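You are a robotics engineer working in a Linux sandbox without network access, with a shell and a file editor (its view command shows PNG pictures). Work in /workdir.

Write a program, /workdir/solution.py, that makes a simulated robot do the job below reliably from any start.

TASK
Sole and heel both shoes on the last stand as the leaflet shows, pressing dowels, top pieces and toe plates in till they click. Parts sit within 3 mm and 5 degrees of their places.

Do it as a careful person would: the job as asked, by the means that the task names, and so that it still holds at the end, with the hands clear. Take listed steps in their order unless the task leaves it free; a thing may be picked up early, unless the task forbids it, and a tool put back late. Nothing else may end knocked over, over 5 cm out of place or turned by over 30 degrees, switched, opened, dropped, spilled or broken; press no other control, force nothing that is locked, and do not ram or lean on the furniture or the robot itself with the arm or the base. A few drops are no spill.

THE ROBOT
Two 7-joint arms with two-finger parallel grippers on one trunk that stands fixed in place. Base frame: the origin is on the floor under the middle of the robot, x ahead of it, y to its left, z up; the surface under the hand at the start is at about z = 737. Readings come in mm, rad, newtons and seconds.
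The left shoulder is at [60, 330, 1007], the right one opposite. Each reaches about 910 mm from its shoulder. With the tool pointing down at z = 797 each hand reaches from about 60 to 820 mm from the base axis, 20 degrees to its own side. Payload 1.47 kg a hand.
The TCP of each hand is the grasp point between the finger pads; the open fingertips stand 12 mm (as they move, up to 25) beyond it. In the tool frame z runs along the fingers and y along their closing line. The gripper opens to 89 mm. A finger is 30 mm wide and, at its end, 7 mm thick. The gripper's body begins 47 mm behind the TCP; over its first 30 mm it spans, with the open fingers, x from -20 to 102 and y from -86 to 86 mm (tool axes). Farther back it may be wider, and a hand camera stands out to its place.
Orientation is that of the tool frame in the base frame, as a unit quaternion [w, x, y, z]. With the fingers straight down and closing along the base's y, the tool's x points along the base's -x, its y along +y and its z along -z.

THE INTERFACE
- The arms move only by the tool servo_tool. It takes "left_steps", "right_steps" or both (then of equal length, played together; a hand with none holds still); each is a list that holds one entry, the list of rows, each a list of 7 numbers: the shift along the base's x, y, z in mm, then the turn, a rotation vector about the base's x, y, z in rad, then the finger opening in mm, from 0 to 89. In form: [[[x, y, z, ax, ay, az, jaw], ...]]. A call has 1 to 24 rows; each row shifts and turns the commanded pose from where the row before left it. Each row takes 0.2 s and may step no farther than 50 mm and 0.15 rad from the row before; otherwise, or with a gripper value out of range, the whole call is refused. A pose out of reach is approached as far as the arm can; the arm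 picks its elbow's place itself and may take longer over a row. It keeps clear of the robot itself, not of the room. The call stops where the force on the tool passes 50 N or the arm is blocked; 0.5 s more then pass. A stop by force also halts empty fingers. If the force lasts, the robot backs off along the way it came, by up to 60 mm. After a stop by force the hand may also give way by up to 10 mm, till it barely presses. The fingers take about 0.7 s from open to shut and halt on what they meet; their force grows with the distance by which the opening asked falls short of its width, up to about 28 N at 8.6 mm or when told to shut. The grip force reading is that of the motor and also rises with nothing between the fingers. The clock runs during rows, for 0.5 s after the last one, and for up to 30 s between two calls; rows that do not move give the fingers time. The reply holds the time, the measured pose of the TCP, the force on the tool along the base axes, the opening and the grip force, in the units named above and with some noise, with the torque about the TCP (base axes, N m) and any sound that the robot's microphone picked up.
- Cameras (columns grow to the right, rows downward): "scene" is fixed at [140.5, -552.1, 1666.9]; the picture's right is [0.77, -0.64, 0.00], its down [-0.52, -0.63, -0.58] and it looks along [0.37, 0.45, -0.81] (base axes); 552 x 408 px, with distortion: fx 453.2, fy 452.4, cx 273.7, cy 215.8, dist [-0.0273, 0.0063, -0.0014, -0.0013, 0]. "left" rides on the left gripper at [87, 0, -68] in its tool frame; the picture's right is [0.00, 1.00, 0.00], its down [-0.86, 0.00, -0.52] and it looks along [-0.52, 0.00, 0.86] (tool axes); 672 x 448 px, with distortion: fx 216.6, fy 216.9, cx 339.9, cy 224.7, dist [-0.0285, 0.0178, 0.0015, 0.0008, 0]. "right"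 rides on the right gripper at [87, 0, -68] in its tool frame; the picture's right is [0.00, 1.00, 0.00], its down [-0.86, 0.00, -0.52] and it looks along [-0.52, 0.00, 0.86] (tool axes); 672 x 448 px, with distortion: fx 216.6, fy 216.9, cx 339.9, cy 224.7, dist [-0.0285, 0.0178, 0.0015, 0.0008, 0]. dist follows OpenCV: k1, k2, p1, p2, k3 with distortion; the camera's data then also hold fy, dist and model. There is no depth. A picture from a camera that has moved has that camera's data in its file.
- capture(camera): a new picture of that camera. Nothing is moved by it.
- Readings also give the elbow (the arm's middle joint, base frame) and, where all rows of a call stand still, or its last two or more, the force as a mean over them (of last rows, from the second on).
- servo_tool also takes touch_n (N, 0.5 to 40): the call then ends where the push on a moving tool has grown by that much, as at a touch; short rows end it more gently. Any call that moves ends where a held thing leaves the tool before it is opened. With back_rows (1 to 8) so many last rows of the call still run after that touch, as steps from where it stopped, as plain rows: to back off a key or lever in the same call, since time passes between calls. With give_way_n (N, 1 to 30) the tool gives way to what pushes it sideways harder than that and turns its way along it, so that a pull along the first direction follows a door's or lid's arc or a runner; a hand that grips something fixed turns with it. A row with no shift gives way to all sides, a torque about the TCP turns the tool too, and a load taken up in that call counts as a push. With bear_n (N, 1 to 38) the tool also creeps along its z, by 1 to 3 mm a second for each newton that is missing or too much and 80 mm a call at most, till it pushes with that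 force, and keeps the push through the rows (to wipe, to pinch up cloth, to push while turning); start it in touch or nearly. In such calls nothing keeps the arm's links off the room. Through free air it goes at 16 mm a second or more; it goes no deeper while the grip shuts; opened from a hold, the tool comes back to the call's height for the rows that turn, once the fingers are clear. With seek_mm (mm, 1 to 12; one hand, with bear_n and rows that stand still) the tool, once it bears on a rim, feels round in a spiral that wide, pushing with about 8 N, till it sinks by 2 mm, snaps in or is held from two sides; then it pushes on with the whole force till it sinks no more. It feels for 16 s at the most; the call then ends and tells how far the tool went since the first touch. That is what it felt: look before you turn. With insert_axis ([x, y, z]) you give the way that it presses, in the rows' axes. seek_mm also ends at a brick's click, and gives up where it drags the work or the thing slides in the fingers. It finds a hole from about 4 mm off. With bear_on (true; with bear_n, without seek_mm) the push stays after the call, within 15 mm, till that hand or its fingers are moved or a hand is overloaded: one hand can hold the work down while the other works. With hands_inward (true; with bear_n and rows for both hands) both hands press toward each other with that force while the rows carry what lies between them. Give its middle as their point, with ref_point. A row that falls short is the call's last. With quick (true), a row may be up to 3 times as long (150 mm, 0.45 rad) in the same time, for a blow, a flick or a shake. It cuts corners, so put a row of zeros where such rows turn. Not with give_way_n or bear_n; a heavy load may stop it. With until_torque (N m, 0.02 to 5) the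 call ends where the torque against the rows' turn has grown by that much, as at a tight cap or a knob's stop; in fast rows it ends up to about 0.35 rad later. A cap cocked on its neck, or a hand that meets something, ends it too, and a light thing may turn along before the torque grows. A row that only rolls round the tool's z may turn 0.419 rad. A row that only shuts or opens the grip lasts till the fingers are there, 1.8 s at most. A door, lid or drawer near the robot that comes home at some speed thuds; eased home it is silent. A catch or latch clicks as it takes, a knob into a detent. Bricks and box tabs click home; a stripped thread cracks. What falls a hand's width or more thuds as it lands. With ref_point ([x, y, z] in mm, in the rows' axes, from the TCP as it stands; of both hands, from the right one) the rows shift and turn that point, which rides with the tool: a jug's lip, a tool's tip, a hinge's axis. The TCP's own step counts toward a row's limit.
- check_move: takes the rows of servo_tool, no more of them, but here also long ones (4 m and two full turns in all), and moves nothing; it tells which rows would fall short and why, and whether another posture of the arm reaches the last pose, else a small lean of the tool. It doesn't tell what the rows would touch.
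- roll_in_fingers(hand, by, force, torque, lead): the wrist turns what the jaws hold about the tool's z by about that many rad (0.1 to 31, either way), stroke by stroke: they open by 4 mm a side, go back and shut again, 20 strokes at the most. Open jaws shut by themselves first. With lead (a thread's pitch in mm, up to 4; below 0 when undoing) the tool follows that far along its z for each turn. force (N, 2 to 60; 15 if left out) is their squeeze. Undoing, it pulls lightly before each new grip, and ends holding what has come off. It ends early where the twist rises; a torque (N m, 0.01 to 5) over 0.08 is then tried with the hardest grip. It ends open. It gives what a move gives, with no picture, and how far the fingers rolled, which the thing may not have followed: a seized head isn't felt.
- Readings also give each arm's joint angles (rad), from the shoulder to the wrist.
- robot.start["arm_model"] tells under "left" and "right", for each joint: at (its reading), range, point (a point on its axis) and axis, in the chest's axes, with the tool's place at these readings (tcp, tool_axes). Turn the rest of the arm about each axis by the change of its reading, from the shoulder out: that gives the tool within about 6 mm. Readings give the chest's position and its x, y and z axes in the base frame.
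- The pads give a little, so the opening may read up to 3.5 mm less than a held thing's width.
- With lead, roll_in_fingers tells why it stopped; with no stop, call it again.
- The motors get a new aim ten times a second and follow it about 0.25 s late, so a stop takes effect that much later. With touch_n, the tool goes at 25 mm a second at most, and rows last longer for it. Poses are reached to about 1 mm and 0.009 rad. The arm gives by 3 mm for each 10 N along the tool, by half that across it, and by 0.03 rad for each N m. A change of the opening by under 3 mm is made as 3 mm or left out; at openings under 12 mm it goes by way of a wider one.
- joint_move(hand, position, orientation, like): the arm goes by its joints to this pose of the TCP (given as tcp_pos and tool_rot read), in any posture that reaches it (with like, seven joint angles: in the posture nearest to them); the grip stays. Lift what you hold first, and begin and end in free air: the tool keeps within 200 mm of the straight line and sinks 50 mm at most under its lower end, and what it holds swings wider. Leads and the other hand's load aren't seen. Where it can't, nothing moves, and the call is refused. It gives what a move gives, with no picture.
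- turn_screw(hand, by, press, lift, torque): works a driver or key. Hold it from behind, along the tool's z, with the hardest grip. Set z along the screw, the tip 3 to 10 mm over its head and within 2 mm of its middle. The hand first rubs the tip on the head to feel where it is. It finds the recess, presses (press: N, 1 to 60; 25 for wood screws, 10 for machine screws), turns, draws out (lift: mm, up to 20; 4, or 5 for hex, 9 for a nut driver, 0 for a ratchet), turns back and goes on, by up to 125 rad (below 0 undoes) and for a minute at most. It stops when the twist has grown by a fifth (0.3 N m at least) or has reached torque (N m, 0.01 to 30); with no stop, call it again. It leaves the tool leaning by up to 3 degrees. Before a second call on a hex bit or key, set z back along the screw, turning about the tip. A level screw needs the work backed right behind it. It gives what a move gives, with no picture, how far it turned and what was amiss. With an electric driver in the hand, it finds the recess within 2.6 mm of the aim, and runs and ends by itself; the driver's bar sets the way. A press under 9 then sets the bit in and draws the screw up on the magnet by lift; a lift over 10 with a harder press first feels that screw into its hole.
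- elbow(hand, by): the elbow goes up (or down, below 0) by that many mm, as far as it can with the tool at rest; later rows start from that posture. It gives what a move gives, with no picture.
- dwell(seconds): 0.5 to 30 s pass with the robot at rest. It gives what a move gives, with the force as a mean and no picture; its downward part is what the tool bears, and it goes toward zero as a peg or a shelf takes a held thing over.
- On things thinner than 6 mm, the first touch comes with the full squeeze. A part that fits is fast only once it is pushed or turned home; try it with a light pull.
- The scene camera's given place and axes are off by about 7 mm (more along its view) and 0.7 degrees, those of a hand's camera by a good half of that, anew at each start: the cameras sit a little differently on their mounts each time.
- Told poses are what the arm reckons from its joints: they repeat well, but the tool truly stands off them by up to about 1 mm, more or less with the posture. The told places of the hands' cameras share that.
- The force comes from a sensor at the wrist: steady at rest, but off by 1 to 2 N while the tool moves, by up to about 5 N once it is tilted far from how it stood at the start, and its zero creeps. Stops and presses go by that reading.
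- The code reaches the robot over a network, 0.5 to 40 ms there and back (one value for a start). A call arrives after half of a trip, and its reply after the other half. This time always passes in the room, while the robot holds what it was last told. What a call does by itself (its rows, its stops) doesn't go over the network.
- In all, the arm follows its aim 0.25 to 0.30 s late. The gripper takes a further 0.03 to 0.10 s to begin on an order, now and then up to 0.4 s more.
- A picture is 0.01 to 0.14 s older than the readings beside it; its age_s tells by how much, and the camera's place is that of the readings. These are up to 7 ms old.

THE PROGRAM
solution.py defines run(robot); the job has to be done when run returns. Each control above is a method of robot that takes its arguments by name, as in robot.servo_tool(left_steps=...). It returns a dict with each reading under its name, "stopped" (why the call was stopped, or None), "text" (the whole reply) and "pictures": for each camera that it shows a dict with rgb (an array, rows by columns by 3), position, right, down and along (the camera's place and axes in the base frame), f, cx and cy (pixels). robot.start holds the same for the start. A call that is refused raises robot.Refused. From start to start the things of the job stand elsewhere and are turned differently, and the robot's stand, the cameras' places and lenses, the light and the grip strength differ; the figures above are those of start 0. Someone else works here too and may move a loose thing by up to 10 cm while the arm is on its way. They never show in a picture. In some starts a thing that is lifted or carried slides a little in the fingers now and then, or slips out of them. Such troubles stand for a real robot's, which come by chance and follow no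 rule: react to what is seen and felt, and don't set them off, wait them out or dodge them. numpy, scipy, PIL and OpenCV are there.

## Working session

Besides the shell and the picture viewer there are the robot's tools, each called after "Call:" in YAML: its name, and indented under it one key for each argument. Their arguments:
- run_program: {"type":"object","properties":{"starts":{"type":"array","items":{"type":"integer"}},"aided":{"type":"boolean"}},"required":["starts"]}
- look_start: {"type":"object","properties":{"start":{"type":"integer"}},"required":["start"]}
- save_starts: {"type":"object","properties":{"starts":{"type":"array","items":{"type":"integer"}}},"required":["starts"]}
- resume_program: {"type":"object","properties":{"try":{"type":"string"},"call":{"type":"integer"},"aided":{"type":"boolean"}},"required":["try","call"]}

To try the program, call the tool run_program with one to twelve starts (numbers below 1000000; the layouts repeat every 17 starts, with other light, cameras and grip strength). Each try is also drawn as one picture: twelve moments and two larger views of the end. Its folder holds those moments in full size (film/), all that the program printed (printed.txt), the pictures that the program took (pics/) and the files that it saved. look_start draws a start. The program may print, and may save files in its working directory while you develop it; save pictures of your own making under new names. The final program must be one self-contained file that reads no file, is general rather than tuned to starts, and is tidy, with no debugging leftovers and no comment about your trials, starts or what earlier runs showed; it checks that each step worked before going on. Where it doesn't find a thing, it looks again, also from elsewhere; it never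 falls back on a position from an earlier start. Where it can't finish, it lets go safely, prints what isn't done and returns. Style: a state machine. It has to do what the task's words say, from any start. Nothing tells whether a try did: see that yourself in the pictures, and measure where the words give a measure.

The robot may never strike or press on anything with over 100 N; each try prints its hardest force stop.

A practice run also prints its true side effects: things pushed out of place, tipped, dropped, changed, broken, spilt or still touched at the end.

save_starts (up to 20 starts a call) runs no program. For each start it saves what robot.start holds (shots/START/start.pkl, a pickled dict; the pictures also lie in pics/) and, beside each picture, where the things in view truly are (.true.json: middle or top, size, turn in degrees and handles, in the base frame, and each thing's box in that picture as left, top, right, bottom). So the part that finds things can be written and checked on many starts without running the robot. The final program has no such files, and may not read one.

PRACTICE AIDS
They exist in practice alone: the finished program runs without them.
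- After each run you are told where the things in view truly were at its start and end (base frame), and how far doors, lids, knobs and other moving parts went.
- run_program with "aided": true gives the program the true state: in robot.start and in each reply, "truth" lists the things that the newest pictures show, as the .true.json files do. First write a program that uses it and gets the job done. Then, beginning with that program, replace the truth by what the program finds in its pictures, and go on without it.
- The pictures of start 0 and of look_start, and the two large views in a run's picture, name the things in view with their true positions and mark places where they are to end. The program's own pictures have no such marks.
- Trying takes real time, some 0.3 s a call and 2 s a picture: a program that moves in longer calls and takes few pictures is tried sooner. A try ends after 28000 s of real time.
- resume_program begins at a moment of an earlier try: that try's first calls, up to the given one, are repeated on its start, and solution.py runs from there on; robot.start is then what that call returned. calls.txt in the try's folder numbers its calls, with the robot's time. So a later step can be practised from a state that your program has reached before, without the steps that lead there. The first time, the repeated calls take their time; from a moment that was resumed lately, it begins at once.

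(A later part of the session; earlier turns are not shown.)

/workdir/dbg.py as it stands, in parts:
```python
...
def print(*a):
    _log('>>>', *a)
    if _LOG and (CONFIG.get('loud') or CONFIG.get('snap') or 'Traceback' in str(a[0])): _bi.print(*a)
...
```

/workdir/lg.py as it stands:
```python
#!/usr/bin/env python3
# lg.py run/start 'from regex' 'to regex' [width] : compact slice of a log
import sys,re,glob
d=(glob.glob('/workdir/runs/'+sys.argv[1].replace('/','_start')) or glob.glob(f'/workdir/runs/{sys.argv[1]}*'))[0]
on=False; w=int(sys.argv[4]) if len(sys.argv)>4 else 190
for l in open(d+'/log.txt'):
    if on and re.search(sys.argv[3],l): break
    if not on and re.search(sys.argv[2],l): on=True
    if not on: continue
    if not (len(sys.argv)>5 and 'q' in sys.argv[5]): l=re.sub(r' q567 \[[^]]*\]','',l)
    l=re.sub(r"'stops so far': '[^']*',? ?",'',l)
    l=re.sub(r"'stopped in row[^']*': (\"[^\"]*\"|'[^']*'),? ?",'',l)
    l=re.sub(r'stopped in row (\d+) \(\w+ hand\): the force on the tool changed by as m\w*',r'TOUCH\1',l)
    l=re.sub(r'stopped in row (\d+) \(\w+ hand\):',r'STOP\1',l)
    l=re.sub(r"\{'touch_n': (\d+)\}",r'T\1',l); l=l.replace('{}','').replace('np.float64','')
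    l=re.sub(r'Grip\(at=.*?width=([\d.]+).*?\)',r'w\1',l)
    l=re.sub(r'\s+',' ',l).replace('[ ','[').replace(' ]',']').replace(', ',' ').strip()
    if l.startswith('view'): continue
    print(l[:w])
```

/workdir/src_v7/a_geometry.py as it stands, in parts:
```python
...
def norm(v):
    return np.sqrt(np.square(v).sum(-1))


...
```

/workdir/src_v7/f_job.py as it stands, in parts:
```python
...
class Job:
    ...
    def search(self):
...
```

```bash
cd /workdir && cat src/b_shapes.py | sed -n 1,291p | grep -n -i -A12 "dowel" | head -120; cat cp.py; cat off.py
```

```text
25:DOWEL_HOLES = (0.0, 30.0)
26-TOE_HOLE = (209.0, -4.1)
27-WAIST = (51.0, 125.0)                     # the shoe rises between these two x
28-RISE = 15.0
29-SLOPE = np.degrees(np.arctan2(RISE, WAIST[1] - WAIST[0]))
30-SHOE_SPACING = 120.0
31-SHOE_HEIGHT = 124.5                       # heel seat over the bench
32-RAIL_HEIGHT = 18.0
33-MIRROR = {"right": 1, "left": -1}
34-
35-# Colours are (warmth, greenness, brightness) against the bench's: see tone_of.  The rarity tells
36-# how sure it is that nothing round a thing has its colour; sheens are its colours in glare and shade.
37-Colour = namedtuple("Colour", "middle spread rarity sheens", defaults=[0.6, ()])
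--
208:        holes += [circle(x, y, 4.05) for x in DOWEL_HOLES]
209-        holes += [circle(TOE_HOLE[0], y + mirror * TOE_HOLE[1], 2.8),
210-                  rectangle(53.1, 120.9, y - 8.25, y + 8.25),
211-                  grown(outline(CORK_OUTLINE, mirror, y), 0.65)]
212-    return Sheet("shoes", loops, holes, 4.0, Colour((0.78, -0.03, 0.1), (0.2, 0.12, 0.8)),
213-                 bent=places[0][0], step=2.0 * len(places))
214-
215-
216-def sole_shape(mirror):
217-    holes = HEEL_HOLES + [circle(TOE_HOLE[0], mirror * TOE_HOLE[1], 2.9)]
218-    grips = [Grip((68, mirror * 2.7, rise(68)), 90, -SLOPE, 54.5, 5.6, 0),
219-             Grip((36, mirror * 1.0, 0), 90, 0, 53.0, 5.6, 25), Grip((138, 0, RISE), 90, 0, 77.8, 5.6, 30),
220-             Grip((120, mirror * 0.4, RISE), 90, 0, 77.3, 5.6, 50), Grip((156, mirror * -0.5, RISE), 90, 0, 77.3, 5.6, 50)]
--
232:HEEL_HOLES = [circle(x, 0, 4.2) for x in DOWEL_HOLES]
233-HEEL_GRIPS = [Grip((14, 0, 0), 0, 0, 64.0, 6.0, 0), Grip((36, 0, 0), 90, 0, 53.5, 6.0, 35)]
234-STAND = shoes_shape([(mirror, -mirror * SHOE_SPACING / 2) for mirror in MIRROR.values()])
235-SHOES = {side: shoes_shape([(mirror, 0.0)]) for side, mirror in MIRROR.items()}
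236-SOLES = {side: sole_shape(mirror) for side, mirror in MIRROR.items()}
237-CORKS = {side: cork_shape(mirror) for side, mirror in MIRROR.items()}
238-SHANK = Sheet("shank", [rectangle(-33.0, 33.0, -7.0, 7.0)], [], 3.5,
239-              Colour((-0.04, -0.07, 0.2), (0.14, 0.09, 1.2)),
240-              [Grip((0, 0, 0), 90, 0, 14.5, 3.8, 0), Grip((16, 0, 0), 90, 0, 14.5, 3.8, 30)],
241-              twins=[frame(), frame(yaw=180)])
242-DARK_LIFT = Sheet("dark lift", [outline(HEEL_OUTLINE)], HEEL_HOLES, 6.0,
243-                  Colour((0.55, -0.2, -0.4), (0.24, 0.11, 0.7)), HEEL_GRIPS)
244-PALE_LIFT = Sheet("pale lift", [outline(HEEL_OUTLINE)], HEEL_HOLES, 6.0,
--
248:DOWEL = Solid("dowel", [(circle(0, 0, r), z) for r, z in ((2.6, 20), (4, 18.5), (4, -18.5), (2.6, -20))],
249-              Colour((0.52, 0.06, 0.1), (0.22, 0.13, 0.9)),
250-              [Grip((0, 0, 20), 90, 0, 8.0, 16.0, 0), Grip((4, 0, 12), 90, 90, 8.0, 8.3, 20)],
251-              (0, 90, 180, 270),
252-              [frame(yaw=yaw, roll=roll) for yaw in range(0, 360, 30) for roll in (0, 180)])
253-BRASS = Colour((1.2, 0.62, 0.1), (0.6, 0.36, 1.5), 1.0,
254-               [Colour((0.5, 0.38, 0.8), (0.25, 0.14, 0.6)), Colour((0.12, 0.05, 1.1), (0.2, 0.2, 0.45)),
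255-                Colour((1.35, 0.8, -1.4), (0.6, 0.42, 0.8))])
256-TOE_PLATE = Solid("toe plate", [(outline(PLATE_OUTLINE), z) for z in (0, -4)], BRASS,
257-                  [Grip((-5, 0, 0), 90, 0, 40.0, 6.0, 5), Grip((1, 0, 0), 0, 0, 20.9, 6.0, 0)],
258-                  (0, 49, -53, 90, -90, 180), peg=12.0)
259-# Grips with the corners of the pads, for a part of which only one end can be reached.
260-END_GRIPS = {SHANK: [Grip((x, 0, 0), 90, 0, 14.5, 3.8, x) for x in (28, 39)],
261:             DOWEL: [Grip((4, 0, z), 90, 90, 8.0, 8.3, z) for z in (0, 21, 28)]}
262-# The stand is bolted down in a corner.  From its foot: the bench, two walls, the end of the bench
263-# where the polish is kept, and the stand's plate with its bolts and flanges.
264-BOLTS = grid((-10, 109), (-95, 95))
265-ROOM_BLOCKS = [((-200, -1000, 0), (800, 1000, -200)),
266-               ((-600, 642, -200), (800, 1000, 1000)), ((494, -1000, -200), (800, 1000, 1000)),
267-               ((-70, -596, 0), (280, -1000, 32)), ((-90, -660, 0), (50, -1000, 130)),
268-               ((-22, -109, 0), (120, 109, 10)), ((26, -85, 0), (54, 85, 16)), ((15, -75, 0), (65, 75, 16)),
269-               *(((x - 6, y - 6, 0), (x + 6, y + 6, 15)) for x, y in BOLTS)]
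270-# A shoe's upper and its post: x from, x to, half the width, depth under the heel seat.
271-SHOE_BLOCKS = [(-22, 140, 26, 52), (-16, 100, 18, 80), (140, 190, 24, 34), (26, 58, 16, 120)]
272-# The right-hand mat, its rests and its holders: x from, x to, y from, y to, height over the bench.
273-MAT_BLOCKS = [(-155, 155, -155, 155, 8), (-106, -66, 96, 120, 18), (33, 93, 96, 120, 33),
--
286:    places = [(SHANK, -65.7, -142.5, 21.5), (CORKS[side], -159.7, -79, 22), (DOWEL, 27.5, -140, 30),
287:              (DOWEL, 72.5, -140, 30), (SOLES[side], -102.3, 108, 23), (DARK_LIFT, -115.3, 8, 24),
288-              (DARK_LIFT, -15.2, 8, 24), (PALE_LIFT, 85, 8, 24), (TOP_PIECE, -115.3, -80, 27)]
289-    return [(shape, frame(x, MIRROR[side] * y, z)) for shape, x, y, z in places]
290-
291-
# cp.py cols half scale run:n@x,y,z ... crops round a base-frame point
from off import *
cols,half,sc=int(sys.argv[1]),int(sys.argv[2]),float(sys.argv[3]); ims=[]
for a in sys.argv[4:]:
    if '@' in a: a,p=a.split('@'); p=np.array(eval(p),float)
    if ':' in a: run,a=a.split(':')
    v=view(run,a); c=v.project(p); im=cv2.getRectSubPix(image(v),(2*half,2*half),tuple(map(float,c))); im=cv2.resize(im,None,fx=sc,fy=sc,interpolation=cv2.INTER_CUBIC)
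    cv2.putText(im,f'{run}:{a}',(3,14),0,0.45,(0,255,255),1); ims.append(im)
mont(ims,cols,'/workdir/v/a.png')
import glob,time,sys,pickle,zlib
OFFLINE=True; CONFIG={}
for f in sorted(glob.glob('/workdir/src/*.py')): exec(compile(open(f).read(),f,'exec'))
exec(compile(open('/workdir/dbg.py').read(),'dbg.py','exec'))
from tr import *
from mont import mont
SH=_SHAPES; ps=_ps; ST=_S; rawfit=_fit
def rd(run): return (glob.glob(f'/workdir/runs/{run}') or glob.glob('/workdir/runs/'+run.replace('/','_start')) or glob.glob(f'/workdir/runs/{run}*'))[0]
def view(run,n):
    d=pickle.load(open(f'{rd(run)}/view_{int(n):03d}.pkl','rb')); p=d['picture']; p['rgb']=cv2.imdecode(p['png'],1)[:,:,::-1]
    o=None
    if d['obstacles']: o=Obstacles.__new__(Obstacles); o.__dict__=d['obstacles']
    v=View(p,d['fix'],d['grey'],d['tool'],d['opening'],o); v.n=int(n); v.truth=d.get('truth'); return v
def snap(run,call=None):
    S=pickle.load(open(rd(run)+'/snaps.pkl','rb'))
    class R: start=start(0)
    job=Job.__new__(Job); name,job.__dict__=_unpickle(zlib.decompress(S[call if call is not None else min(S)]),Link(R))
    for a in job.arms.values():
        if not hasattr(a,'model'): a.model,a.chest,a.room=R.start['arm_model'][a.side],frame(0,0,1007),job.bench.fixtures()
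        a.rest=shifted(DOWN, a.shoulder + [310, -110 * MIRROR[a.side], 20])
    return job
def draw(im,v,shape,pose,c=(0,255,0),sc=1,o=(0,0)):
    P=apply(pose,shape.contour(v,pose)[0])
    for p,s in zip(v.project(P),v.shows(P)): cv2.circle(im,tuple(((p+.5-o)*sc-.5).round().astype(int)),0 if sc<2 else 1,c if s else (0,0,255),-1)
def image(v,sc=1): return cv2.resize(np.ascontiguousarray(v.rgb[:,:,::-1].astype(np.uint8)),None,fx=sc,fy=sc,interpolation=cv2.INTER_CUBIC if sc>1 else cv2.INTER_AREA)
if __name__=='__main__':
    # off.py cols scale run:n ...   (suffix - for no overlay)
    cols,sc=int(sys.argv[1]),float(sys.argv[2]); ims=[]
    for a in sys.argv[3:]:
        if ':' in a: run,a=a.split(':')
        v=view(run,a.rstrip('-')); im=image(v,sc)
        if not a.endswith('-'):
            for k,ns,pose in pickle.load(open(rd(run)+'/fits.pkl','rb')):
                if v.n in ns: draw(im,v,SH[k],pose,(0,255,0),sc)
        cv2.putText(im,f'{run}:{a}',(5,20),0,0.6,(0,255,255),2); ims.append(im)
    mont(ims,cols,'/workdir/v/a.png')
import builtins; say=builtins.print
```

```bash
cd /workdir && for r in 034 039; do for d in runs/${r}_*; do python3 - $d <<'E'
import sys,re
d=sys.argv[1]; out=[]; cur=None
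for l in open(d+'/log.txt'):
    m=re.match(r'== (\w+) \[(\d+)\]',l)
    if m: st,k=m[1],int(m[2])
    if 'm' in dir() and 4<=k<=7:
        if l.startswith('  plan'): 
            y=re.findall(r'yaw (\S+)',l); out.append(f'|{k} {l.split()[1][0]} {float(y[0]):.0f}>{float(y[1]):.0f}')
        if l.startswith('>>>') and not 'pressed' in l and 'tight' not in l: out.append(l[4:].strip().replace('short dowel','sh').replace('before','b')[:14])
print(d[5:],' '.join(out)[:260])
E
done; done
```

```text
034_start17 |4 r -3>56 wiggle 9.9 seek 9.2 sh 4.9 b 6.6 |5 r -2>-4 sh 7.1 b 9.4 |6 l -1>-34 wiggle 7.9 sh 6.5 b 6.2 |7 l -0>-4 sh 4.6 b 5.5
034_start18 |4 r -0>63 sh 4.4 b 5.2 |5 r 0>93 sh 5.9 b 5.7 |6 l 29>-27 wiggle 9.9 seek 8.6 sh 2.6 b 5.4 |7 l 29>3 wiggle 8.8 sh 5.7 b 6.0
034_start22 |4 r 3>30 sh 5.4 b 5.1 |5 r -0>-0 sh 5.6 b 6.0 |6 l 1>-30 wiggle 9.7 sh 6.8 b 6.8 |7 l 1>-0 sh 4.3 b 5.4
034_start23 |4 r 2>35 sh 5.7 b 5.9 |5 r -3>5 sh 5.1 b 5.6 |6 l 30>-25 sh 5.4 b 6.5 |7 l 30>5 sh 6.4 b 6.6
034_start24 |4 r 0>33 wiggle 9.6 sh 6.1 b 6.0 |5 r 1>3 sh 4.7 b 5.3 |6 l 2>-27 sh 5.8 b 7.2 |7 l 1>3 sh 5.3 b 6.1
034_start25 |4 r -2>36 sh 6.6 b 6.0 |5 r 6>6 sh 3.3 b 5.6 |6 l 34>-24 sh 4.8 b 6.9 |7 l 31>5 sh 5.0 b 5.5
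034_start27 |4 r -0>35 sh 5.0 b 5.2 |5 r -1>5 sh 5.9 b 6.2 |6 l 30>-25 wiggle 8.3 sh 5.7 b 6.9 |7 l 28>5 sh 5.2 b 5.6
034_start28 |4 r -29>27 sh 4.2 b 5.2 |5 r -31>-3 Setback: stopp |5 l -2>-93 sh 7.0 b 6.8 |6 l -1>-34 sh 4.0 b 5.1 |7 l -97>-28 HOLD l 139 40  Setback: the d Setback: the a Setback: the a Setback: the a Setback: the a Setback: the a Setback: the a Setback: the a Setback: t
034_start30 |4 r 1>31 sh 5.2 b 5.1 |5 r 2>1 wiggle 8.8 sh 5.9 b 6.1 |6 l 1>-29 sh 5.1 b 6.1 |7 l -1>0 wiggle 9.0 sh 5.5 b 5.7
034_start31 |4 r 2>24 sh 5.1 b 5.5 |5 r 1>-6 sh 3.7 b 5.4 |6 l -0>-36 sh 5.9 b 6.1 |7 l -0>-6 sh 4.4 b 5.1
039_start19 |4 r -29>32 sh 5.2 b 5.8 |5 r -30>2 wiggle 8.7 sh 5.5 b 5.8 |6 l 2>-28 wiggle 9.1 seek 8.9 sh 3.4 b 5.3 |7 l -1>2 sh 4.8 b 4.8
039_start20 |4 r 1>37 wiggle 9.2 sh 6.2 b 6.1 |5 r -0>7 sh 5.2 b 5.8 |6 l 30>-23 sh 4.7 b 5.0 |7 l 32>7 wiggle 7.9 sh 4.8 b 5.4
039_start21 |4 r -0>32 wiggle 8.7 seek 7.5 sh 3.9 b 6.6 |5 r -30>2 sh 4.3 b 4.8 |6 l -0>-28 sh 5.4 b 5.5 |7 l -2>2 sh 5.0 b 5.9
039_start26 |4 r -0>26 sh 5.0 b 5.2 |5 r 1>-4 sh 5.1 b 4.6 |6 l -0>-34 sh 4.9 b 5.9 |7 l 4>-5 sh 4.8 b 5.1
039_start29 |4 r -29>26 sh 4.8 b 5.3 |5 r -29>-4 sh 4.3 b 4.6 |6 l 0>-64 sh 5.9 b 6.0 |7 l 1>-4 sh 5.8 b 6.3
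039_start32 |4 r 2>60 wiggle 8.9 seek 8.2 sh 6.7 b 10.1 Setback: the d |4 r -1>60 wiggle 9.3 sh 6.4 b 6.4 |5 l 29>-0 sh 5.2 b 5.6 |6 l 32>-30 sh 5.1 b 6.2 calls 1359 pic
039_start33 |4 r -31>30 wiggle 8.6 sh 5.6 b 6.4 |5 r -29>-0 sh 5.4 b 6.5 |6 l 2>-60 sh 6.0 b 6.1 |7 l 0>-91 wiggle 8.8 sh 6.0 b 6.6
039_start34 |4 r -0>56 sh 7.1 b 7.9 |5 r -1>-4 sh 4.8 b 5.7 |6 l -2>-34 sh 5.2 b 6.4 |7 l 0>-4 sh 4.6 b 5.7
039_start35 |4 r -0>63 sh 6.0 b 6.1 |5 r 1>93 wiggle 8.8 sh 5.5 b 6.3 |6 l 31>-27 sh 6.0 b 6.1 |7 l 28>3 wiggle 8.7 seek 8.3 sh 2.8 b 6.1
039_start39 |4 r -3>30 sh 6.2 b 6.8 |5 r 0>-0 sh 6.5 b 7.2 |6 l 2>-30 wiggle 9.8 sh 6.3 b 6.2 |7 l 2>-0 sh 7.0 b 5.6
039_start40 |4 r 2>35 sh 4.0 b 5.9 |5 r -4>5 sh 5.2 b 5.7 |6 l 30>-25 sh 4.3 b 5.2 |7 l 30>5 sh 5.5 b 5.7
039_start45 |4 r -30>27 sh 4.8 b 5.0 |5 r -30>-3 sh 6.4 b 6.4 |6 l 1>-33 sh 6.3 b 5.8 |7 l -0>-3 sh 5.6 b 5.9
```

```bash
cd /workdir && cat > dw.py <<'E'
import sys,re,glob,numpy as np
np.set_printoptions(precision=1,suppress=True)
for d in sorted(sum((glob.glob(f'runs/{r}_*') for r in sys.argv[1:]),[])):
    st=None
    for l in open(d+'/log.txt'):
        m=re.match(r'== (\w+) \[(\d+)\] (\w+)',l)
        if m:
            if st=='insert' and name=='dowel' and rows:
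                sh=rows[-1][0][2]-short; o=np.array(tgt[:2])-[60,-330 if h=='r' else 330]; o/=np.linalg.norm(o); R=np.array([o,[-o[1],o[0]]])
                print(d[5:].replace('_start','/'),k,h,' '.join(f'{t}:{p[2]-sh:.1f} {R@(p[:2]-tgt[:2])}F{np.r_[R@F[:2],F[2]]}' for p,F,t in rows if t!='6').replace('[ ','[').replace('  ',' ').replace(' ]',']')[:200])
            st,k,name=m[1],int(m[2]),m[3]; rows=[]
        if st=='align' and 'fit shoes' in l:
            v=re.search(r'\[([^\]]*)\] yaw (\S+)',l[20:]); p=np.array(v[1].split(),float); y=np.radians(float(v[2])); x=30*(k%2); tgt=p+[x*np.cos(y),x*np.sin(y),0]
        if st=='insert':
            m=re.search(r'#\d+ t\d+ (\w) .*?_n\': (\d+).*-> (\[.*?\]) F (\[.*?\])',l)
            if m: h=m[1]; rows.append((np.array(eval(m[3])),np.array(eval(m[4])),m[2]))
            if 'short' in l and '>>>' in l: short=float(l.split()[-1])
E
python3 dw.py 039
```

```text
039/19 4 r 4:9.9 [0.9 -0.]F[-1.  0.3 3.7] 8:5.2 [2.1 0.]F[2.8 0.8 -0.6]
039/19 5 r 4:10.2 [-0.  0.2]F[0.3 -0.2 0.3] 8:9.0 [0.2 0.1]F[-0.  0.1 0.4] 8:8.7 [0.7 0.2]F[0. -0.1 0.] 11:5.4 [0.8 0.1]F[-1.3 -0.3 11.] 1:5.5 [0.5 -0.1]F[0.4 -0.  0.6]
039/19 6 l 4:10.3 [0.3 0.3]F[1.3 0.2 0.8] 8:9.2 [0.4 -0.1]F[1.2 -0.4 0.6] 8:9.1 [0.4 -0.1]F[1.4 -0.2 0.6] 11:8.8 [0.5 -0.1]F[0.2 0.3 9.7] 1:8.9 [0.3 -0.]F[1.1 -0.  0.6] 10:3.4 [0.8 -0.]F[-1.4 -0.4 8.7] 1:3.4 [0.
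039/19 7 l 4:9.7 [-0.2 0.1]F[-0.1 -0.3 3.2] 8:4.8 [0.6 0.3]F[0.7 0.1 0.2]
039/20 4 r 4:10.7 [0.2 -0.1]F[0.3 0.2 0.2] 8:9.6 [1. 0.2]F[0.8 0.3 0.] 8:9.2 [0.9 0.1]F[0.7 0.4 -0.4] 11:6.1 [1.4 0.1]F[-1.6 0.5 11.1] 1:6.2 [1.3 0.2]F[0.1 0.4 -0.1]
039/20 5 r 4:9.8 [0.6 -0.1]F[-0.2 0.3 2.6] 8:5.2 [0.5 -0.1]F[2.  0.4 -4.5]
039/20 6 l 4:9.4 [-0. -0.3]F[0.6 -0.1 2.7] 8:4.7 [0.2 -0.7]F[2.4 0.3 -1.1]
039/20 7 l 4:9.4 [-0.4 -0.2]F[-0.3 0.2 0.3] 8:8.1 [-0.4 -0.2]F[-0.3 0.  0.3] 8:7.9 [-0.3 -0.3]F[-0.3 0.5 0.3] 11:4.8 [-0.3 0.1]F[-0.4 -0.4 9.6] 1:4.8 [-0.5 0.2]F[0.4 -0.1 0.3]
039/21 4 r 4:9.3 [-0.2 -0.1]F[0.3 0.2 0.7] 8:8.3 [1.1 -0.1]F[2.2 0.8 0.2] 8:8.7 [1. -0.1]F[3.1 1.1 1.2] 11:7.2 [2.2 0.3]F[0.  0.7 11.2] 1:7.5 [1.6 0.3]F[0.5 0.2 0.6] 10:3.7 [2.1 0.8]F[-0.2 -5.  8.5] 1:3.9 [2.3 -
039/21 5 r 4:9.6 [-0.4 -0.1]F[-0.7 0.1 3.] 8:4.3 [0.8 -0.6]F[1.2 -0.5 -0.2]
039/21 6 l 4:10.3 [0.3 -0.1]F[-1.6 0.1 3.7] 8:5.4 [1.6 0.1]F[2.5 0.3 -0.6]
039/21 7 l 4:9.7 [0.7 0.3]F[0.8 -0.1 2.2] 8:5.0 [0.7 0.2]F[2.2 -0.2 -4.7]
039/26 4 r 4:9.8 [-0.1 0.2]F[-0.4 0.3 2.4] 8:5.0 [2. -0.3]F[2.6 0.5 -0.3]
039/26 5 r 4:10.2 [-0.1 0.1]F[-1.  0.2 3.3] 8:5.1 [1.1 -0.5]F[0.4 -0.8 -0.1]
039/26 6 l 4:9.9 [0.4 -0.1]F[-1.3 0.7 2.3] 8:4.9 [1.3 0.]F[2.3 0.4 -0.8]
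039/26 7 l 4:9.8 [-1.8 -0.7]F[-0.8 1.7 2.4] 8:4.8 [-1. -0.2]F[0.3 0.5 -4.8]
039/29 4 r 4:9.3 [0.8 0.2]F[0.5 2.1 1.2] 8:4.8 [1. 0.4]F[1.4 0.1 -0.6]
039/29 5 r 4:9.2 [0.4 0.2]F[-0.6 -0.1 2.6] 8:4.3 [1.1 -0.4]F[1.9 -0.6 -1.]
039/29 6 l 4:10.8 [0.1 -0.4]F[-1.5 0.5 3.3] 8:5.9 [1.4 -0.5]F[1.2 0.5 -1.1]
039/29 7 l 4:9.8 [0.4 0.9]F[-1.7 1.3 2.5] 8:5.8 [0.4 1.]F[0.5 1.4 -4.8]
039/32 4 r 4:10.1 [-0.3 0.]F[-1.5 -0.4 3.8] 8:8.1 [1.7 0.4]F[2.6 0.2 0.9] 8:8.9 [1.1 0.3]F[2.1 -0.1 0.9] 11:7.3 [2.4 0.2]F[-0.6 0.2 12.2] 1:8.2 [1.5 0.]F[-1.2 -0.3 0.9] 10:6.4 [2.7 0.1]F[1.7 3.3 6.] 1:6.7 [2.7 0
039/32 4 r 4:10.5 [0.4 -0.2]F[-0.1 -0.7 0.3] 8:9.5 [0.7 -0.1]F[1.9 -0.2 0.3] 8:9.3 [0.7 -0.2]F[0.3 -0.4 1.] 11:6.3 [0.7 0.1]F[-1.7 -0.4 11.6] 1:6.4 [0.4 0.1]F[0. -0.6 0.8]
039/32 5 l 4:9.9 [0.1 0.]F[1.9 -0.4 2.4] 8:5.2 [0.4 -0.1]F[1. -0.3 0.]
039/32 6 l 4:9.9 [0.4 -0.5]F[-1. -1.8 3.7] 8:5.1 [1.4 -0.5]F[1.8 -1.6 0.9]
039/33 4 r 4:10.2 [0.1 -0.2]F[0.2 -0.  0.4] 8:9.3 [0.7 -0.5]F[0.7 -0.1 1.] 8:8.6 [0.9 -0.1]F[0.9 -0.7 0.4] 11:5.6 [1.7 -0.2]F[-0.2 0. 10.6] 1:5.6 [1.7 -0.2]F[0.5 0.4 0.2]
039/33 5 r 4:9.8 [0.3 -0.2]F[-1.5 -0.6 2.6] 8:5.4 [1. -0.6]F[0.7 -0.3 -4.6]
039/33 6 l 4:10.2 [0.4 -0.5]F[0.6 -0.1 0.7] 8:8.3 [0.9 -0.5]F[2.5 -0.1 -2.1] 8:6.0 [0.7 -0.6]F[1. 0.4 0.3]
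039/33 7 l 4:10.3 [1. -0.6]F[0.7 -0.1 0.9] 8:8.7 [0.8 -0.6]F[0.9 -0.2 0.2] 8:8.8 [1. -0.6]F[0.5 -0.  0.9] 11:6.0 [1.4 -1.2]F[1.9 -0.5 6.7] 1:6.0 [1.6 -1.2]F[1.2 -0.  0.7]
039/34 4 r 4:9.7 [-0.3 0.1]F[-1.2 -0.8 3.5] 8:7.1 [0.8 0.]F[0.7 -0.5 -0.5]
039/34 5 r 4:9.4 [0.3 0.]F[-0.2 0.2 2.4] 8:4.8 [0.6 0.1]F[0. -0.3 0.7]
039/34 6 l 4:9.9 [0.4 0.]F[0.4 -0.3 2.7] 8:5.2 [1.1 0.1]F[0.2 0.1 0.2]
039/34 7 l 4:9.6 [-0.1 -0.2]F[-1.4 0.3 3.1] 8:4.6 [0.8 0.5]F[0.8 0.8 -0.4]
039/35 4 r 4:10.3 [0.2 0.3]F[0.3 0.1 0.7] 8:6.0 [0.6 0.3]F[0.9 0.4 -0.1]
039/35 5 r 4:10.1 [-0.7 0.8]F[-0.3 1.  0.5] 8:8.8 [-0.5 0.6]F[0.1 0.8 0.2] 8:8.8 [-0.4 0.5]F[-0.3 0.9 0.9] 11:5.5 [-0.2 0.8]F[-0.5 0.9 10.2] 1:5.5 [-0.3 0.8]F[0.8 0.5 0.6]
039/35 6 l 4:10.5 [0.3 -0.2]F[0.7 -0.3 0.6] 8:6.0 [0.7 0.1]F[0.9 -0.1 -0.8]
039/35 7 l 4:10.1 [0.2 -0.4]F[-0.6 0.4 2.9] 8:9.2 [1.2 0.4]F[2.2 1.3 2.1] 8:8.7 [0.7 0.2]F[1.8 0.5 1.] 11:7.7 [1.3 0.6]F[0.  0.4 11.4] 1:8.3 [0.8 0.2]F[0.7 0.1 1.] 10:2.8 [1.1 0.]F[1.1 0.1 6.8] 1:2.8 [1.1 0.]F[0
039/39 4 r 4:9.3 [-0.2 -0.]F[-0.8 -0.2 0.6] 8:6.2 [1.3 0.]F[1.1 0.1 -2.5]
039/39 5 r 4:9.6 [-0.3 0.2]F[-1.  0.2 3.3] 8:6.5 [1. 0.]F[0.8 -0.2 -1.5]
039/39 6 l 4:10.9 [0.1 0.]F[0.1 0.9 -0.5] 8:10.2 [1.4 0.1]F[1.6 0.8 -0.5] 8:9.8 [1.2 0.2]F[0.7 0.7 -0.6] 11:6.3 [2.5 0.8]F[-0.5 1.1 10.7] 1:6.3 [1.7 0.7]F[0.8 0.8 0.]
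039/39 7 l 4:10.3 [-0.2 -0.5]F[0.1 0.7 0.] 8:7.0 [0.6 0.]F[1.  0.8 -1.]
039/40 4 r 4:9.3 [0.2 -0.1]F[-1.4 -0.2 2.] 8:4.0 [1.5 0.2]F[0.3 0.1 0.9]
039/40 5 r 4:9.9 [-0.1 0.1]F[-0.2 0.2 2.] 8:5.2 [0.9 -0.4]F[0.6 -0.2 0.4]
039/40 6 l 4:9.3 [0.5 0.]F[-0.9 0.3 3.] 8:4.3 [1.3 -0.]F[3.1 0.5 -0.8]
039/40 7 l 4:10.1 [0.2 0.5]F[-1.3 2.  3.] 8:5.5 [0.9 0.8]F[1.5 1. -4.4]
039/45 4 r 4:9.8 [0.9 -0.6]F[-1.4 -0.1 3.3] 8:4.8 [1.6 -0.8]F[2.2 -0.1 -0.4]
039/45 5 r 4:10.5 [0.3 -0.3]F[0. 0.2 2.9] 8:6.4 [0.2 -0.4]F[1.1 -0.2 -4.5]
039/45 6 l 4:10.2 [0.7 -0.4]F[0.1 -0.9 1.1] 8:6.3 [0.8 0.1]F[1.3 -0.4 -0.4]
039/45 7 l 4:10.4 [0.7 -0.4]F[-1.2 -0.2 4.3] 8:5.6 [1.4 0.4]F[0.7 0.1 0.4]
```

```bash
cd /workdir && ./lg.py 039/39 'plan \[9\]' 'no way' 200 | grep -v "^fit parts\|^fit mat" | head -50; ./sm.py 039/39 1500
```

```text
== plan [9] sole right call 279 real 620
#280 t549 l 24 [-127.44 345.48 90.24] j36 -> [389.8 383.4 1013.4] F [0.1 0.7 -0.7] o 36.8 g 0.0 E3/12/371
#281 t551 l 6 [-20.56 55.72 14.56] j36 -> [369.8 438.9 1027.8] F [0.2 0.8 -0.9] o 36.8 g 0.0 E2/8/367
== approach [9] sole right call 281 real 627
plan right cost 52 w54.5 (False 0 8 0) pick [489.39 -191.36 793.45] yaw 5.1 tilt 176.5 put [519.54 -76.25 903.88] yaw -0.2 tilt 176.5
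#282 t555 r 15 [76.26 188.36 -179.82] j62 -> [445.6 -249.6 846.2] F [-0.6 -0.5 1.1] o 62.1 g 0.1 E-0/2/313
fit sole v[49] q0.95 s0.64 [424.99 -199.67 771.14] yaw 5.1 tilt 0.8 d [-0.42 0.15 -0.89] [-0.7 0.01 0.01]
#284 t557 r 7 [42.19 58.75 -34.06] j62 -> [487.7 -190.6 812.3] F [-0.6 -0.4 1.0] o 62.1 g 0.1 E-0/1/362
fit sole v[49 50] q0.98 s0.71 [425.06 -199.89 771.19] yaw 5.0 tilt 0.9 d [0.08 -0.36 0.13] [-0.12 -0.05 -0.08]
fit sole v[49 50] q0.97 s0.71 [425.12 -200.01 771.3] yaw 5.0 tilt 0.1 d [0.06 -0.1 0.1] [-0.07 0.02 0.05]
== grasp [9] sole right call 285 real 632
#286 t559 r 6 [1.38 -0.94 -19.42] j62 T5 -> [488.3 -192.3 792.6] F [-0.4 -0.3 1.2] o 62.1 g 0.1 E-0/1/362
#287 t560 r 3 [0.49 0.4 0.13] j62 T5 -> [489.0 -191.4 792.9] F [-0.6 -0.2 0.9] o 62.1 g 0.0 E-0/1/362
#288 t562 r 5 [0. 0. 0.] j42 -> [489.0 -191.3 793.1] F [-0.4 -0.3 1.3] o 54.7 g 27.8 E-0/1/361
#289 t563 r 5 [-0.12 0.34 30.29] j42 -> [488.9 -191.0 823.7] F [-0.5 -0.3 0.3] o 54.7 g 28.2 E-0/1/366
== carry [9] sole right call 289 real 639
#290 t566 r 14 [30.88 114.07 118.17] j42 -> [505.1 -131.6 941.9] F [-0.5 -0.1 1.1] o 41.9 g 0.1 E-0/1/434 STOP9 the held thing left the tool; the comma {'heard': 'thud' }
>>> Setback: STOP9 the held thing left the tool; the commanded pose is now the measured one
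== recover [9] sole right call 290 real 642
#291 t568 r 6 [0. 0. 0.] j62 -> [505.1 -131.6 941.6] F [-0.5 -0.1 1.1] o 62.4 g 0.0 E-0/1/434
#292 t569 r 4 [0. 0. 21.6] j62 -> [504.9 -131.8 963.9] F [-0.5 -0.3 0.8] o 62.4 g 0.0 E-0/1/443
== find [9] sole right call 292 real 644
== search [9] sole right call 292 real 644
#293 t571 r 4 [-5.34 -14.61 -2.03] j89 T10 -> [500.1 -146.8 962.2] F [-0.7 -0.2 0.7] o 89.0 g 0.1 E1/3/347
#295 t573 r 8 [-5.99 3.52 -3.21] j89 -> [494.0 -143.0 958.2] F [-0.5 -0.4 0.8] o 89.0 g 0.1 E2/8/339
locate sole v[51 52] 4.8s [428.34 -155.6 763.47] yaw -3.8 tilt 15.5
== find [9] sole right call 296 real 652
== plan [9] sole right call 296 real 652
# 039_start39 L5 calls 519 pics 110 real 1204 steps 9
  9 sole R #279: | THUD | Setback: the held thing left the tool; the commanded pose is now the m | SEARCH | Setback: there is no way to take the sole | SEARCH | Setback: there is no way to take the sole | SEARCH | Setback: there is no way to take the sole | SEARCHx2 | Setback: there is no way to take the sole | SEARCHx4 | Setback: there is no way to take the sole | SEARCHx2 | Setback: there is no way to take the sole | SEARCHx5 | HOLD l 244 53 (0, 0, -56, 4) | tight | Setback: the fingers do not get round the part | Setback: there is no way to take the sole | SEARCH | tight | SEARCH | Setback: there is no way to take the sole | SEARCHx2 | Setback: there is no way to take the sole | SEARCHx4 | Setback: there is no way to take the sole | SEARCHx2 | Setback: there is no way to take the sole | SEARCHx3 | Setback: there is no way to take the sole | GIVE_U | Not done: sole (right shoe), dark lift (right shoe), dark lift (left s
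```

View /workdir/runs/039_start39/film.png

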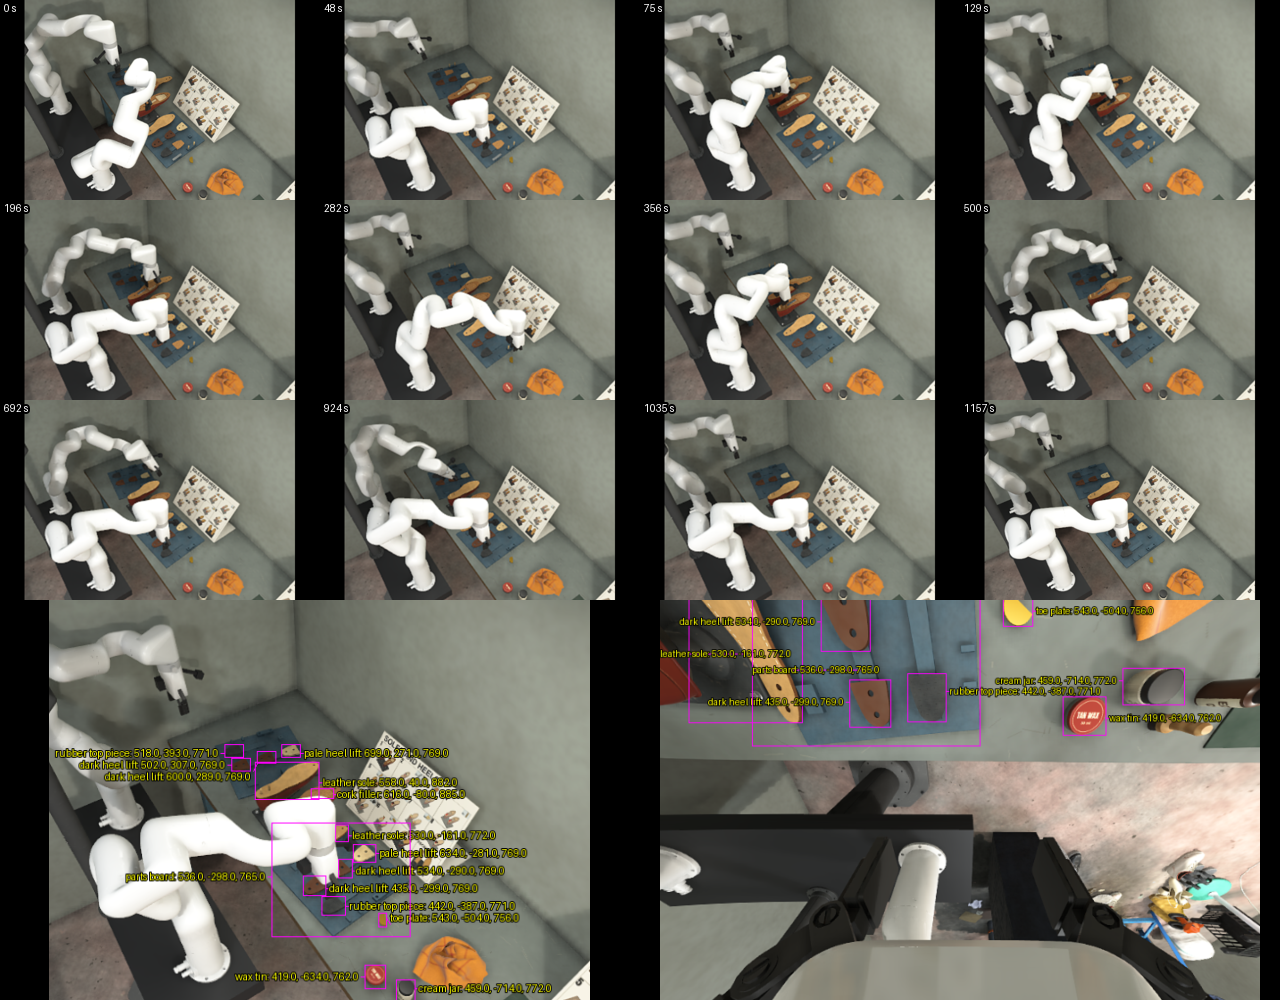

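```bash
cd /workdir && for r in 034 039; do grep -h -A12 "== align \[1[67]\]" runs/${r}_*/log.txt | grep "fit top" | awk '{printf "%s ", $5; if (NR%5==0) printf "| "}' ; echo; done; ./lg.py 039/19 'plan \[17\]' 'insert' 200 | head -40
```

```text
q0.83 q0.92 q0.83 q0.88 q0.91 | q0.90 q0.93 q0.96 q0.67 q0.68 | q0.84 q0.84 q0.85 q0.93 q0.92 | q0.92 q0.85 q0.85 q0.82 q0.89 | q0.75 q0.80 q0.85 q0.90 q0.88 | q0.90 q0.77 q0.90 q0.73 q0.85 | q0.82 q0.91 q0.88 q0.90 q0.76 | q0.93 
q0.84 q0.89 q0.90 q0.90 q0.78 | q0.75 q0.86 q0.91 q0.78 q0.88 | q0.83 q0.84 q0.88 q0.88 q0.77 | q0.82 q0.86 q0.91 q0.87 q0.75 | q0.89 q0.93 q0.93 q0.93 q0.93 | q0.85 q0.90 q0.91 q0.92 q0.71 | q0.92 q0.90 q0.92 q0.91 q0.90 | q0.91 q0.90 q0.92 q0.91 q0.92 | q0.87 q0.88 q0.92 q0.87 q0.91 | q0.87 q0.92 q0.92 q0.92 q0.83 | q0.66 q0.77 q0.79 q0.81 q0.67 | q0.84 q0.87 q0.85 q0.86 q0.80 | q0.85 q0.88 q0.91 q0.85 q0.90 | q0.90 q0.90 q0.92 q0.92 q0.84 | q0.83 q0.92 q0.94 q0.94 q0.91 | q0.92 q0.91 q0.90 q0.89 q0.79 | q0.84 q0.92 q0.93 q0.93 q0.93 | q0.24 q0.87 q0.88 q0.73 q0.89 | q0.81 q0.91 q0.90 q0.91 q0.91 | q0.89 q0.92 q0.90 q0.90 q0.84 | q0.67 q0.85 q0.82 q0.82 q0.63 | 
== plan [17] top piece right call 446 real 979
#447 t879 l 23 [-41.3 425.7 91.3] j0 -> [368.9 440.3 1026.7] F [-0.1 -0.9 0.0] o 0.0 g 21.4 E-11/50/367
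== approach [17] top piece right call 447 real 982
plan right cost 75 w64.0 (False 180 0 0) pick [402.29 -466.22 781.46] yaw 97.8 tilt 180.0 put [414.56 -105.75 915.26] yaw 91.7 tilt 180.0
#448 t883 r 15 [93.41 -63.7 -189.84] j77 -> [463.3 -502.1 835.5] F [-0.2 0.2 0.1] o 76.8 g 0.0 E1/3/370
fit top piece v[81] q0.94 s1.00 [388.76 -468.25 767.64] yaw 7.5 tilt 0.4 d [0.33 -0.19 0.33] [0.17 0.34 -0.33]
#450 t885 r 7 [-60.45 35.57 -33.71] j77 -> [403.3 -467.5 802.8] F [0.0 0.2 -0.1] o 76.8 g 0.0 E-0/1/298
fit top piece v[81 82] q0.96 s1.00 [389.07 -467.96 768.25] yaw 7.7 tilt 0.3 d [0.31 0.31 0.63] [-0.39 -0.16 0.19]
fit top piece v[81 82] q0.95 s1.00 [389.03 -468.01 768.2] yaw 7.8 tilt 0.0 d [-0.03 -0.01 0.] [-0.01 0.01 0.1]
== grasp [17] top piece right call 451 real 987
#452 t887 r 6 [-0.21 1. -19.97] j77 T5 -> [402.2 -466.4 782.5] F [0.1 -0.1 -0.3] o 76.8 g 0.0 E0/2/296
#453 t888 r 3 [0.42 0.18 -0.04] j77 T5 -> [402.3 -465.6 782.4] F [0.3 0.0 -0.2] o 76.8 g 0.1 E0/2/292
#454 t889 r 3 [0.36 -0.3 0.02] j77 T5 -> [403.3 -466.3 782.1] F [0.1 0.6 -0.2] o 76.8 g 0.2 E0/2/293
#455 t890 r 3 [-0.24 0.12 0.2] j77 T5 -> [403.3 -466.1 782.1] F [0.3 0.1 -0.2] o 76.8 g 0.1 E0/1/294
#456 t891 r 3 [-0.24 -0. 0.2] j77 T5 -> [403.2 -466.1 782.5] F [-0.2 0.2 -0.2] o 76.8 g 0.0 E0/1/294
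#457 t893 r 5 [0. 0. 0.] j52 -> [403.3 -466.1 783.5] F [0.6 -0.1 2.8] o 62.1 g 25.5 E0/2/294
#458 t895 r 5 [0.4 0.01 31.07] j52 -> [402.8 -465.9 813.2] F [0.2 0.2 -0.3] o 62.1 g 25.6 E-0/2/297
== carry [17] top piece right call 458 real 996
#459 t900 r 24 [10.7 359.78 119.05] j52 -> [413.6 -106.2 933.0] F [0.4 -0.2 -0.4] o 62.1 g 25.4 E4/19/384
#460 t901 r 2 [0. 0. 0.] j52 -> [413.6 -106.1 933.0] F [0.4 0.0 -0.3] o 62.1 g 26.1 E4/19/384
== align [17] top piece right call 460 real 1005
fit top piece v[83] q0.75 s0.64 [399.54 -106.24 918.41] yaw 2.1 tilt 0.4 d [-0. 0.27 -0.31] [0.07 -0.03 0.47]
fit top piece v[83] q0.86 s0.67 [399.69 -108.38 915.84] yaw 2.3 tilt 0.7 d [0.18 -1.89 -2.79] [-0.94 -0.44 0.69]
fit top piece v[83] q0.91 s0.67 [399.78 -109.13 914.96] yaw 2.0 tilt 1.2 d [0.26 -2.78 -0.74] [-1.49 -0.16 0.34]
fit top piece v[83] q0.78 s0.64 [400.02 -114.18 914.23] yaw 2.8 tilt 7.0 d [0.44 -1.99 -2.01] [6.54 -1.62 1.28]
fit top piece v[83] q0.88 s0.67 [399.74 -108.71 915.44] yaw 2.2 tilt 1.0 d [0.38 -7.29 -1.22] [-1.24 -0.39 0.55]
>>> slid [0.25 -2.78 -3.74] [-1.49 -0.16 0.34]
fit sole v[83] q0.89 s0.65 [400.21 -107.34 870.44] yaw 1.9 tilt 0.1 d [0.71 -0.39 0.12] [0.07 -0.07 0.26]
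fit sole v[83] q0.59 s0.67 [399.55 -105.12 868.99] yaw 0.1 tilt 0.1 d [0.08 1.32 -1.63] [0.1 0.09 -0.03]
fit sole v[83] q0.88 s0.65 [399.95 -107.13 870.66] yaw 1.9 tilt 0.1 d [0.56 -2.89 0.32] [0.08 -0.06 -1.27]
```

```bash
cd /workdir && sed -n 35,232p src/b_shapes.py
```

```text
# Colours are (warmth, greenness, brightness) against the bench's: see tone_of.  The rarity tells
# how sure it is that nothing round a thing has its colour; sheens are its colours in glare and shade.
Colour = namedtuple("Colour", "middle spread rarity sheens", defaults=[0.6, ()])
# A grip: the point between the pads, the closing line's yaw and the face's pitch there, the
# width, how far the fingertips reach below that point, and how unwelcome the grip is.
Grip = namedtuple("Grip", "at yaw pitch width bite cost")


def rise(x):
    return np.interp(x, WAIST, (0.0, RISE))


def outline(rows, mirror=1, shift=0.0):
    """The smooth, counter-clockwise loop through rows of (x, least y, greatest y)."""
    rows = np.array(rows, float)
    x = np.interp(np.arange(0, len(rows) - 0.9, 1 / 3), np.arange(len(rows)), rows[:, 0])
    y = PchipInterpolator(rows[:, 0], rows[:, 1:])(x)
    loop = np.r_[np.c_[x, y[:, 0]], np.c_[x, y[:, 1]][::-1]]
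    return (loop * [1, mirror] + [0, shift])[::mirror]


def rectangle(x0, x1, y0, y1):
    return np.array([[x0, y0], [x1, y0], [x1, y1], [x0, y1]], float)


def circle(x, y, radius, count=24):
    angle = np.linspace(0, 2 * np.pi, count, endpoint=False)
    return np.c_[x + radius * np.cos(angle), y + radius * np.sin(angle)]


def along_loop(loop, step, least, carried=None):
    """Evenly spaced points of a loop (or of values carried along it) and its outward normals."""
    sides = np.roll(loop, -1, 0) - loop
    lengths = norm(sides) + 1e-9
    ends = np.cumsum(lengths)
    count = int(max(least, ends[-1] / step))
    at = (np.arange(count) + 0.5) * ends[-1] / count
    i = np.searchsorted(ends, at)
    share = ((at - ends[i]) / lengths[i] + 1)[:, None]
    values = loop if carried is None else carried
    points = values[i] + share * (np.roll(values, -1, 0)[i] - values[i])
    return points, unit(np.c_[sides[i, 1], -sides[i, 0]])


def grown(loop, by):
    points, normals = along_loop(loop, 1.0, 12)
    return points + by * normals


def sole_boxes(pose, mirror, depth):
    """Boxes round a sole, or round a shoe's welt, piece by piece from heel to toe."""
    loop, boxes = outline(SOLE_OUTLINE, mirror), []
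    cuts = (-21, WAIST[0], 88, 105, WAIST[1], 180, 195, 205, 213, 219, 224)
    for a, b in zip(cuts, cuts[1:]):
        y = loop[(loop[:, 0] >= a) & (loop[:, 0] <= b), 1]
        slope = np.degrees(np.arctan2(rise(b) - rise(a), b - a))
        boxes.append(box(pose @ frame(a, 0, rise(a), pitch=-slope), (0, y.min(), 0), (b - a, y.max(), -depth)))
    return boxes


class Shape:
    """What is known of a thing's form and colour, in its own axes.

    twins are the turns that leave it as it is; rests are the pitches at which it can lie.
    """

    def __init__(self, name, cloud, thick, colour, grips, rests, twins):
        self.name, self.cloud, self.thick, self.colour, self.grips = name, cloud, thick, colour, grips
        self.rests, self.twins = rests, twins or [frame()]
        self.low, self.high = cloud.min(0), cloud.max(0)
        self.middle = (self.low + self.high) / 2
        self.radius = norm(cloud - self.middle).max()
        self.overturn = frame(z=-thick, roll=180)

    def centre(self, pose):
        return apply(pose, self.middle)

    def boxes(self, pose):
        return [box(pose, self.low, self.high)]

    def wall(self, view, pose):
        """The way from the face that a view shows to the other."""
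        return -self.thick * UP * np.sign(apply(inverse(pose), view.pose[:3, 3])[2])

    def lying(self, spot, yaw, pitch):
        """The pose in which the part touches a level spot."""
        attitude = frame(pitch=pitch)
        heights = apply(attitude, self.cloud)[:, 2]
        foot = self.cloud[heights < heights.min() + 0.1].mean(0)
        return spot @ frame(yaw=yaw) @ frame(*(foot - self.middle)[:2]) @ attitude @ frame(*-foot)

    def twin_near(self, pose, other):
        return max((pose @ twin for twin in self.twins), key=lambda p: np.sum(p[:3, :3] * other[:3, :3]))

    def apart(self, pose, other):
        """How far any point of the thing has to go, at most, from one pose to the other."""
        return norm(apply(self.twin_near(pose, other) - other, self.cloud)).max()


class Sheet(Shape):
    """A sheet, known by the edges of its upper face; bent is the mirror of the shoe that it follows."""

    section = frame()

    def __init__(self, name, loops, holes, thick, colour, grips=(), rests=(0,), twins=None, bent=0, step=2.0):
        self.loops, self.holes, self.bent = loops, holes, bent
        samples = [along_loop(loop, step, 10) for loop in loops + [h[::-1] for h in holes]]
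        flat, normal = (np.concatenate(s) for s in zip(*samples))
        self.rim = self.lifted(flat)
        self.ahead = self.lifted(flat + 0.2 * np.c_[-normal[:, 1], normal[:, 0]])
        self.inner = self.core = self.lifted(flat - 2.5 * normal)
        super().__init__(name, np.r_[self.rim, self.rim - thick * UP], thick, colour, grips, rests, twins)

    def lifted(self, xy):
        return np.c_[xy, abs(self.bent) * rise(xy[:, 0])]

    def boxes(self, pose):
        return sole_boxes(pose, self.bent, self.thick) if self.bent else super().boxes(pose)

    def walls(self):
        """Point sets whose hulls cover the edges that the thing shows, but for those of its pockets."""
        loops = self.loops + [hole for hole in self.holes if np.ptp(hole[:, 0]) < 20]
        edges = [self.lifted(along_loop(loop, 4, 10)[0]) for loop in loops]
        return np.concatenate([np.stack([np.roll(edge, k, 0) - z * UP for k in (0, 1) for z in (0, self.thick)], 1)
                               for edge in edges])

    def skeleton(self):
        """A few points round the thing's widest section, from its middle, and their outward normals."""
        flat, normal = along_loop(self.loops[0], np.inf, 24)
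        return self.lifted(flat) - self.thick / 2 * UP - self.middle, normal @ self.section[:3, :2].T

    def contour(self, view, pose):
        """The rim's points, their outward normals in the picture, and how wide the wall shows there."""
        wall = self.wall(view, pose)
        points = np.array([self.rim, self.ahead, self.inner, self.rim + wall]) - wall.clip(0)
        rim, ahead, inner, foot = view.project(apply(pose, points))
        normal = unit(ahead - rim)[:, ::-1] * [1, -1]
        normal *= np.sign(((rim - inner) * normal).sum(1))[:, None]
        return points[0], normal, np.clip(((foot - rim) * normal).sum(1), 0, 20)


class Solid(Shape):
    """A small convex body, known by its silhouette."""

    section = frame(pitch=90)

    def __init__(self, name, layers, colour, grips, rests, twins=None, peg=0.0):
        self.corners = np.concatenate([np.c_[loop, np.full(len(loop), z)] for loop, z in layers])
        self.core = np.c_[self.corners[:, :2], self.corners[:, 2].clip(-4, 4)]    # never inside a hole
        self.inner = 0.5 * (self.corners + self.corners.mean(0))
        cloud = np.r_[[(self.corners[:, 2].min() - peg) * UP], self.corners]
        super().__init__(name, cloud, np.ptp(self.corners[:, 2]), colour, grips, rests, twins)
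        self.middle = (self.corners.min(0) + self.corners.max(0)) / 2

    def walls(self):
        return self.corners[None]

    def skeleton(self):
        flat = along_loop(rectangle(self.low[2], self.high[2], self.low[1], self.high[1]), np.inf, 24)
        return flat @ self.section[:3, :2].T

    def contour(self, view, pose):
        seen = view.project(apply(pose, self.corners))
        hull = cv2.convexHull(seen.astype(np.float32), returnPoints=False)[:, 0]
        points, normal = along_loop(seen[hull], np.inf, 64, self.corners[hull])
        return points, normal, np.zeros(len(points))


def shoes_shape(places):
    """The bare undersides of the shoes at these places: pairs of mirror and y."""
    loops, holes = [], []
    for mirror, y in places:
        loops.append(grown(outline(SOLE_OUTLINE, mirror, y), -0.15))
        holes += [circle(x, y, 4.05) for x in DOWEL_HOLES]
        holes += [circle(TOE_HOLE[0], y + mirror * TOE_HOLE[1], 2.8),
                  rectangle(53.1, 120.9, y - 8.25, y + 8.25),
                  grown(outline(CORK_OUTLINE, mirror, y), 0.65)]
    return Sheet("shoes", loops, holes, 4.0, Colour((0.78, -0.03, 0.1), (0.2, 0.12, 0.8)),
                 bent=places[0][0], step=2.0 * len(places))


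def sole_shape(mirror):
    holes = HEEL_HOLES + [circle(TOE_HOLE[0], mirror * TOE_HOLE[1], 2.9)]
    grips = [Grip((68, mirror * 2.7, rise(68)), 90, -SLOPE, 54.5, 5.6, 0),
             Grip((36, mirror * 1.0, 0), 90, 0, 53.0, 5.6, 25), Grip((138, 0, RISE), 90, 0, 77.8, 5.6, 30),
             Grip((120, mirror * 0.4, RISE), 90, 0, 77.3, 5.6, 50), Grip((156, mirror * -0.5, RISE), 90, 0, 77.3, 5.6, 50)]
    return Sheet("sole", [grown(outline(SOLE_OUTLINE, mirror), 0.1)], holes, 5.0,
                 Colour((0.63, 0.08, 0.4), (0.15, 0.1, 0.7)), grips, (0, 180), bent=mirror, step=3.0)


def cork_shape(mirror):
    grips = [Grip((162, mirror * -3.0, 0), 0, 0, 62.2, 4.6, 0),
             Grip((147, mirror * -0.5, 0), 90, 0, 52.0, 4.6, 25)]
    return Sheet("cork filler", [outline(CORK_OUTLINE, mirror)], [], 4.0,
                 Colour((0.78, 0.07, 0.15), (0.16, 0.1, 0.7)), grips, (0, 180))


HEEL_HOLES = [circle(x, 0, 4.2) for x in DOWEL_HOLES]
```

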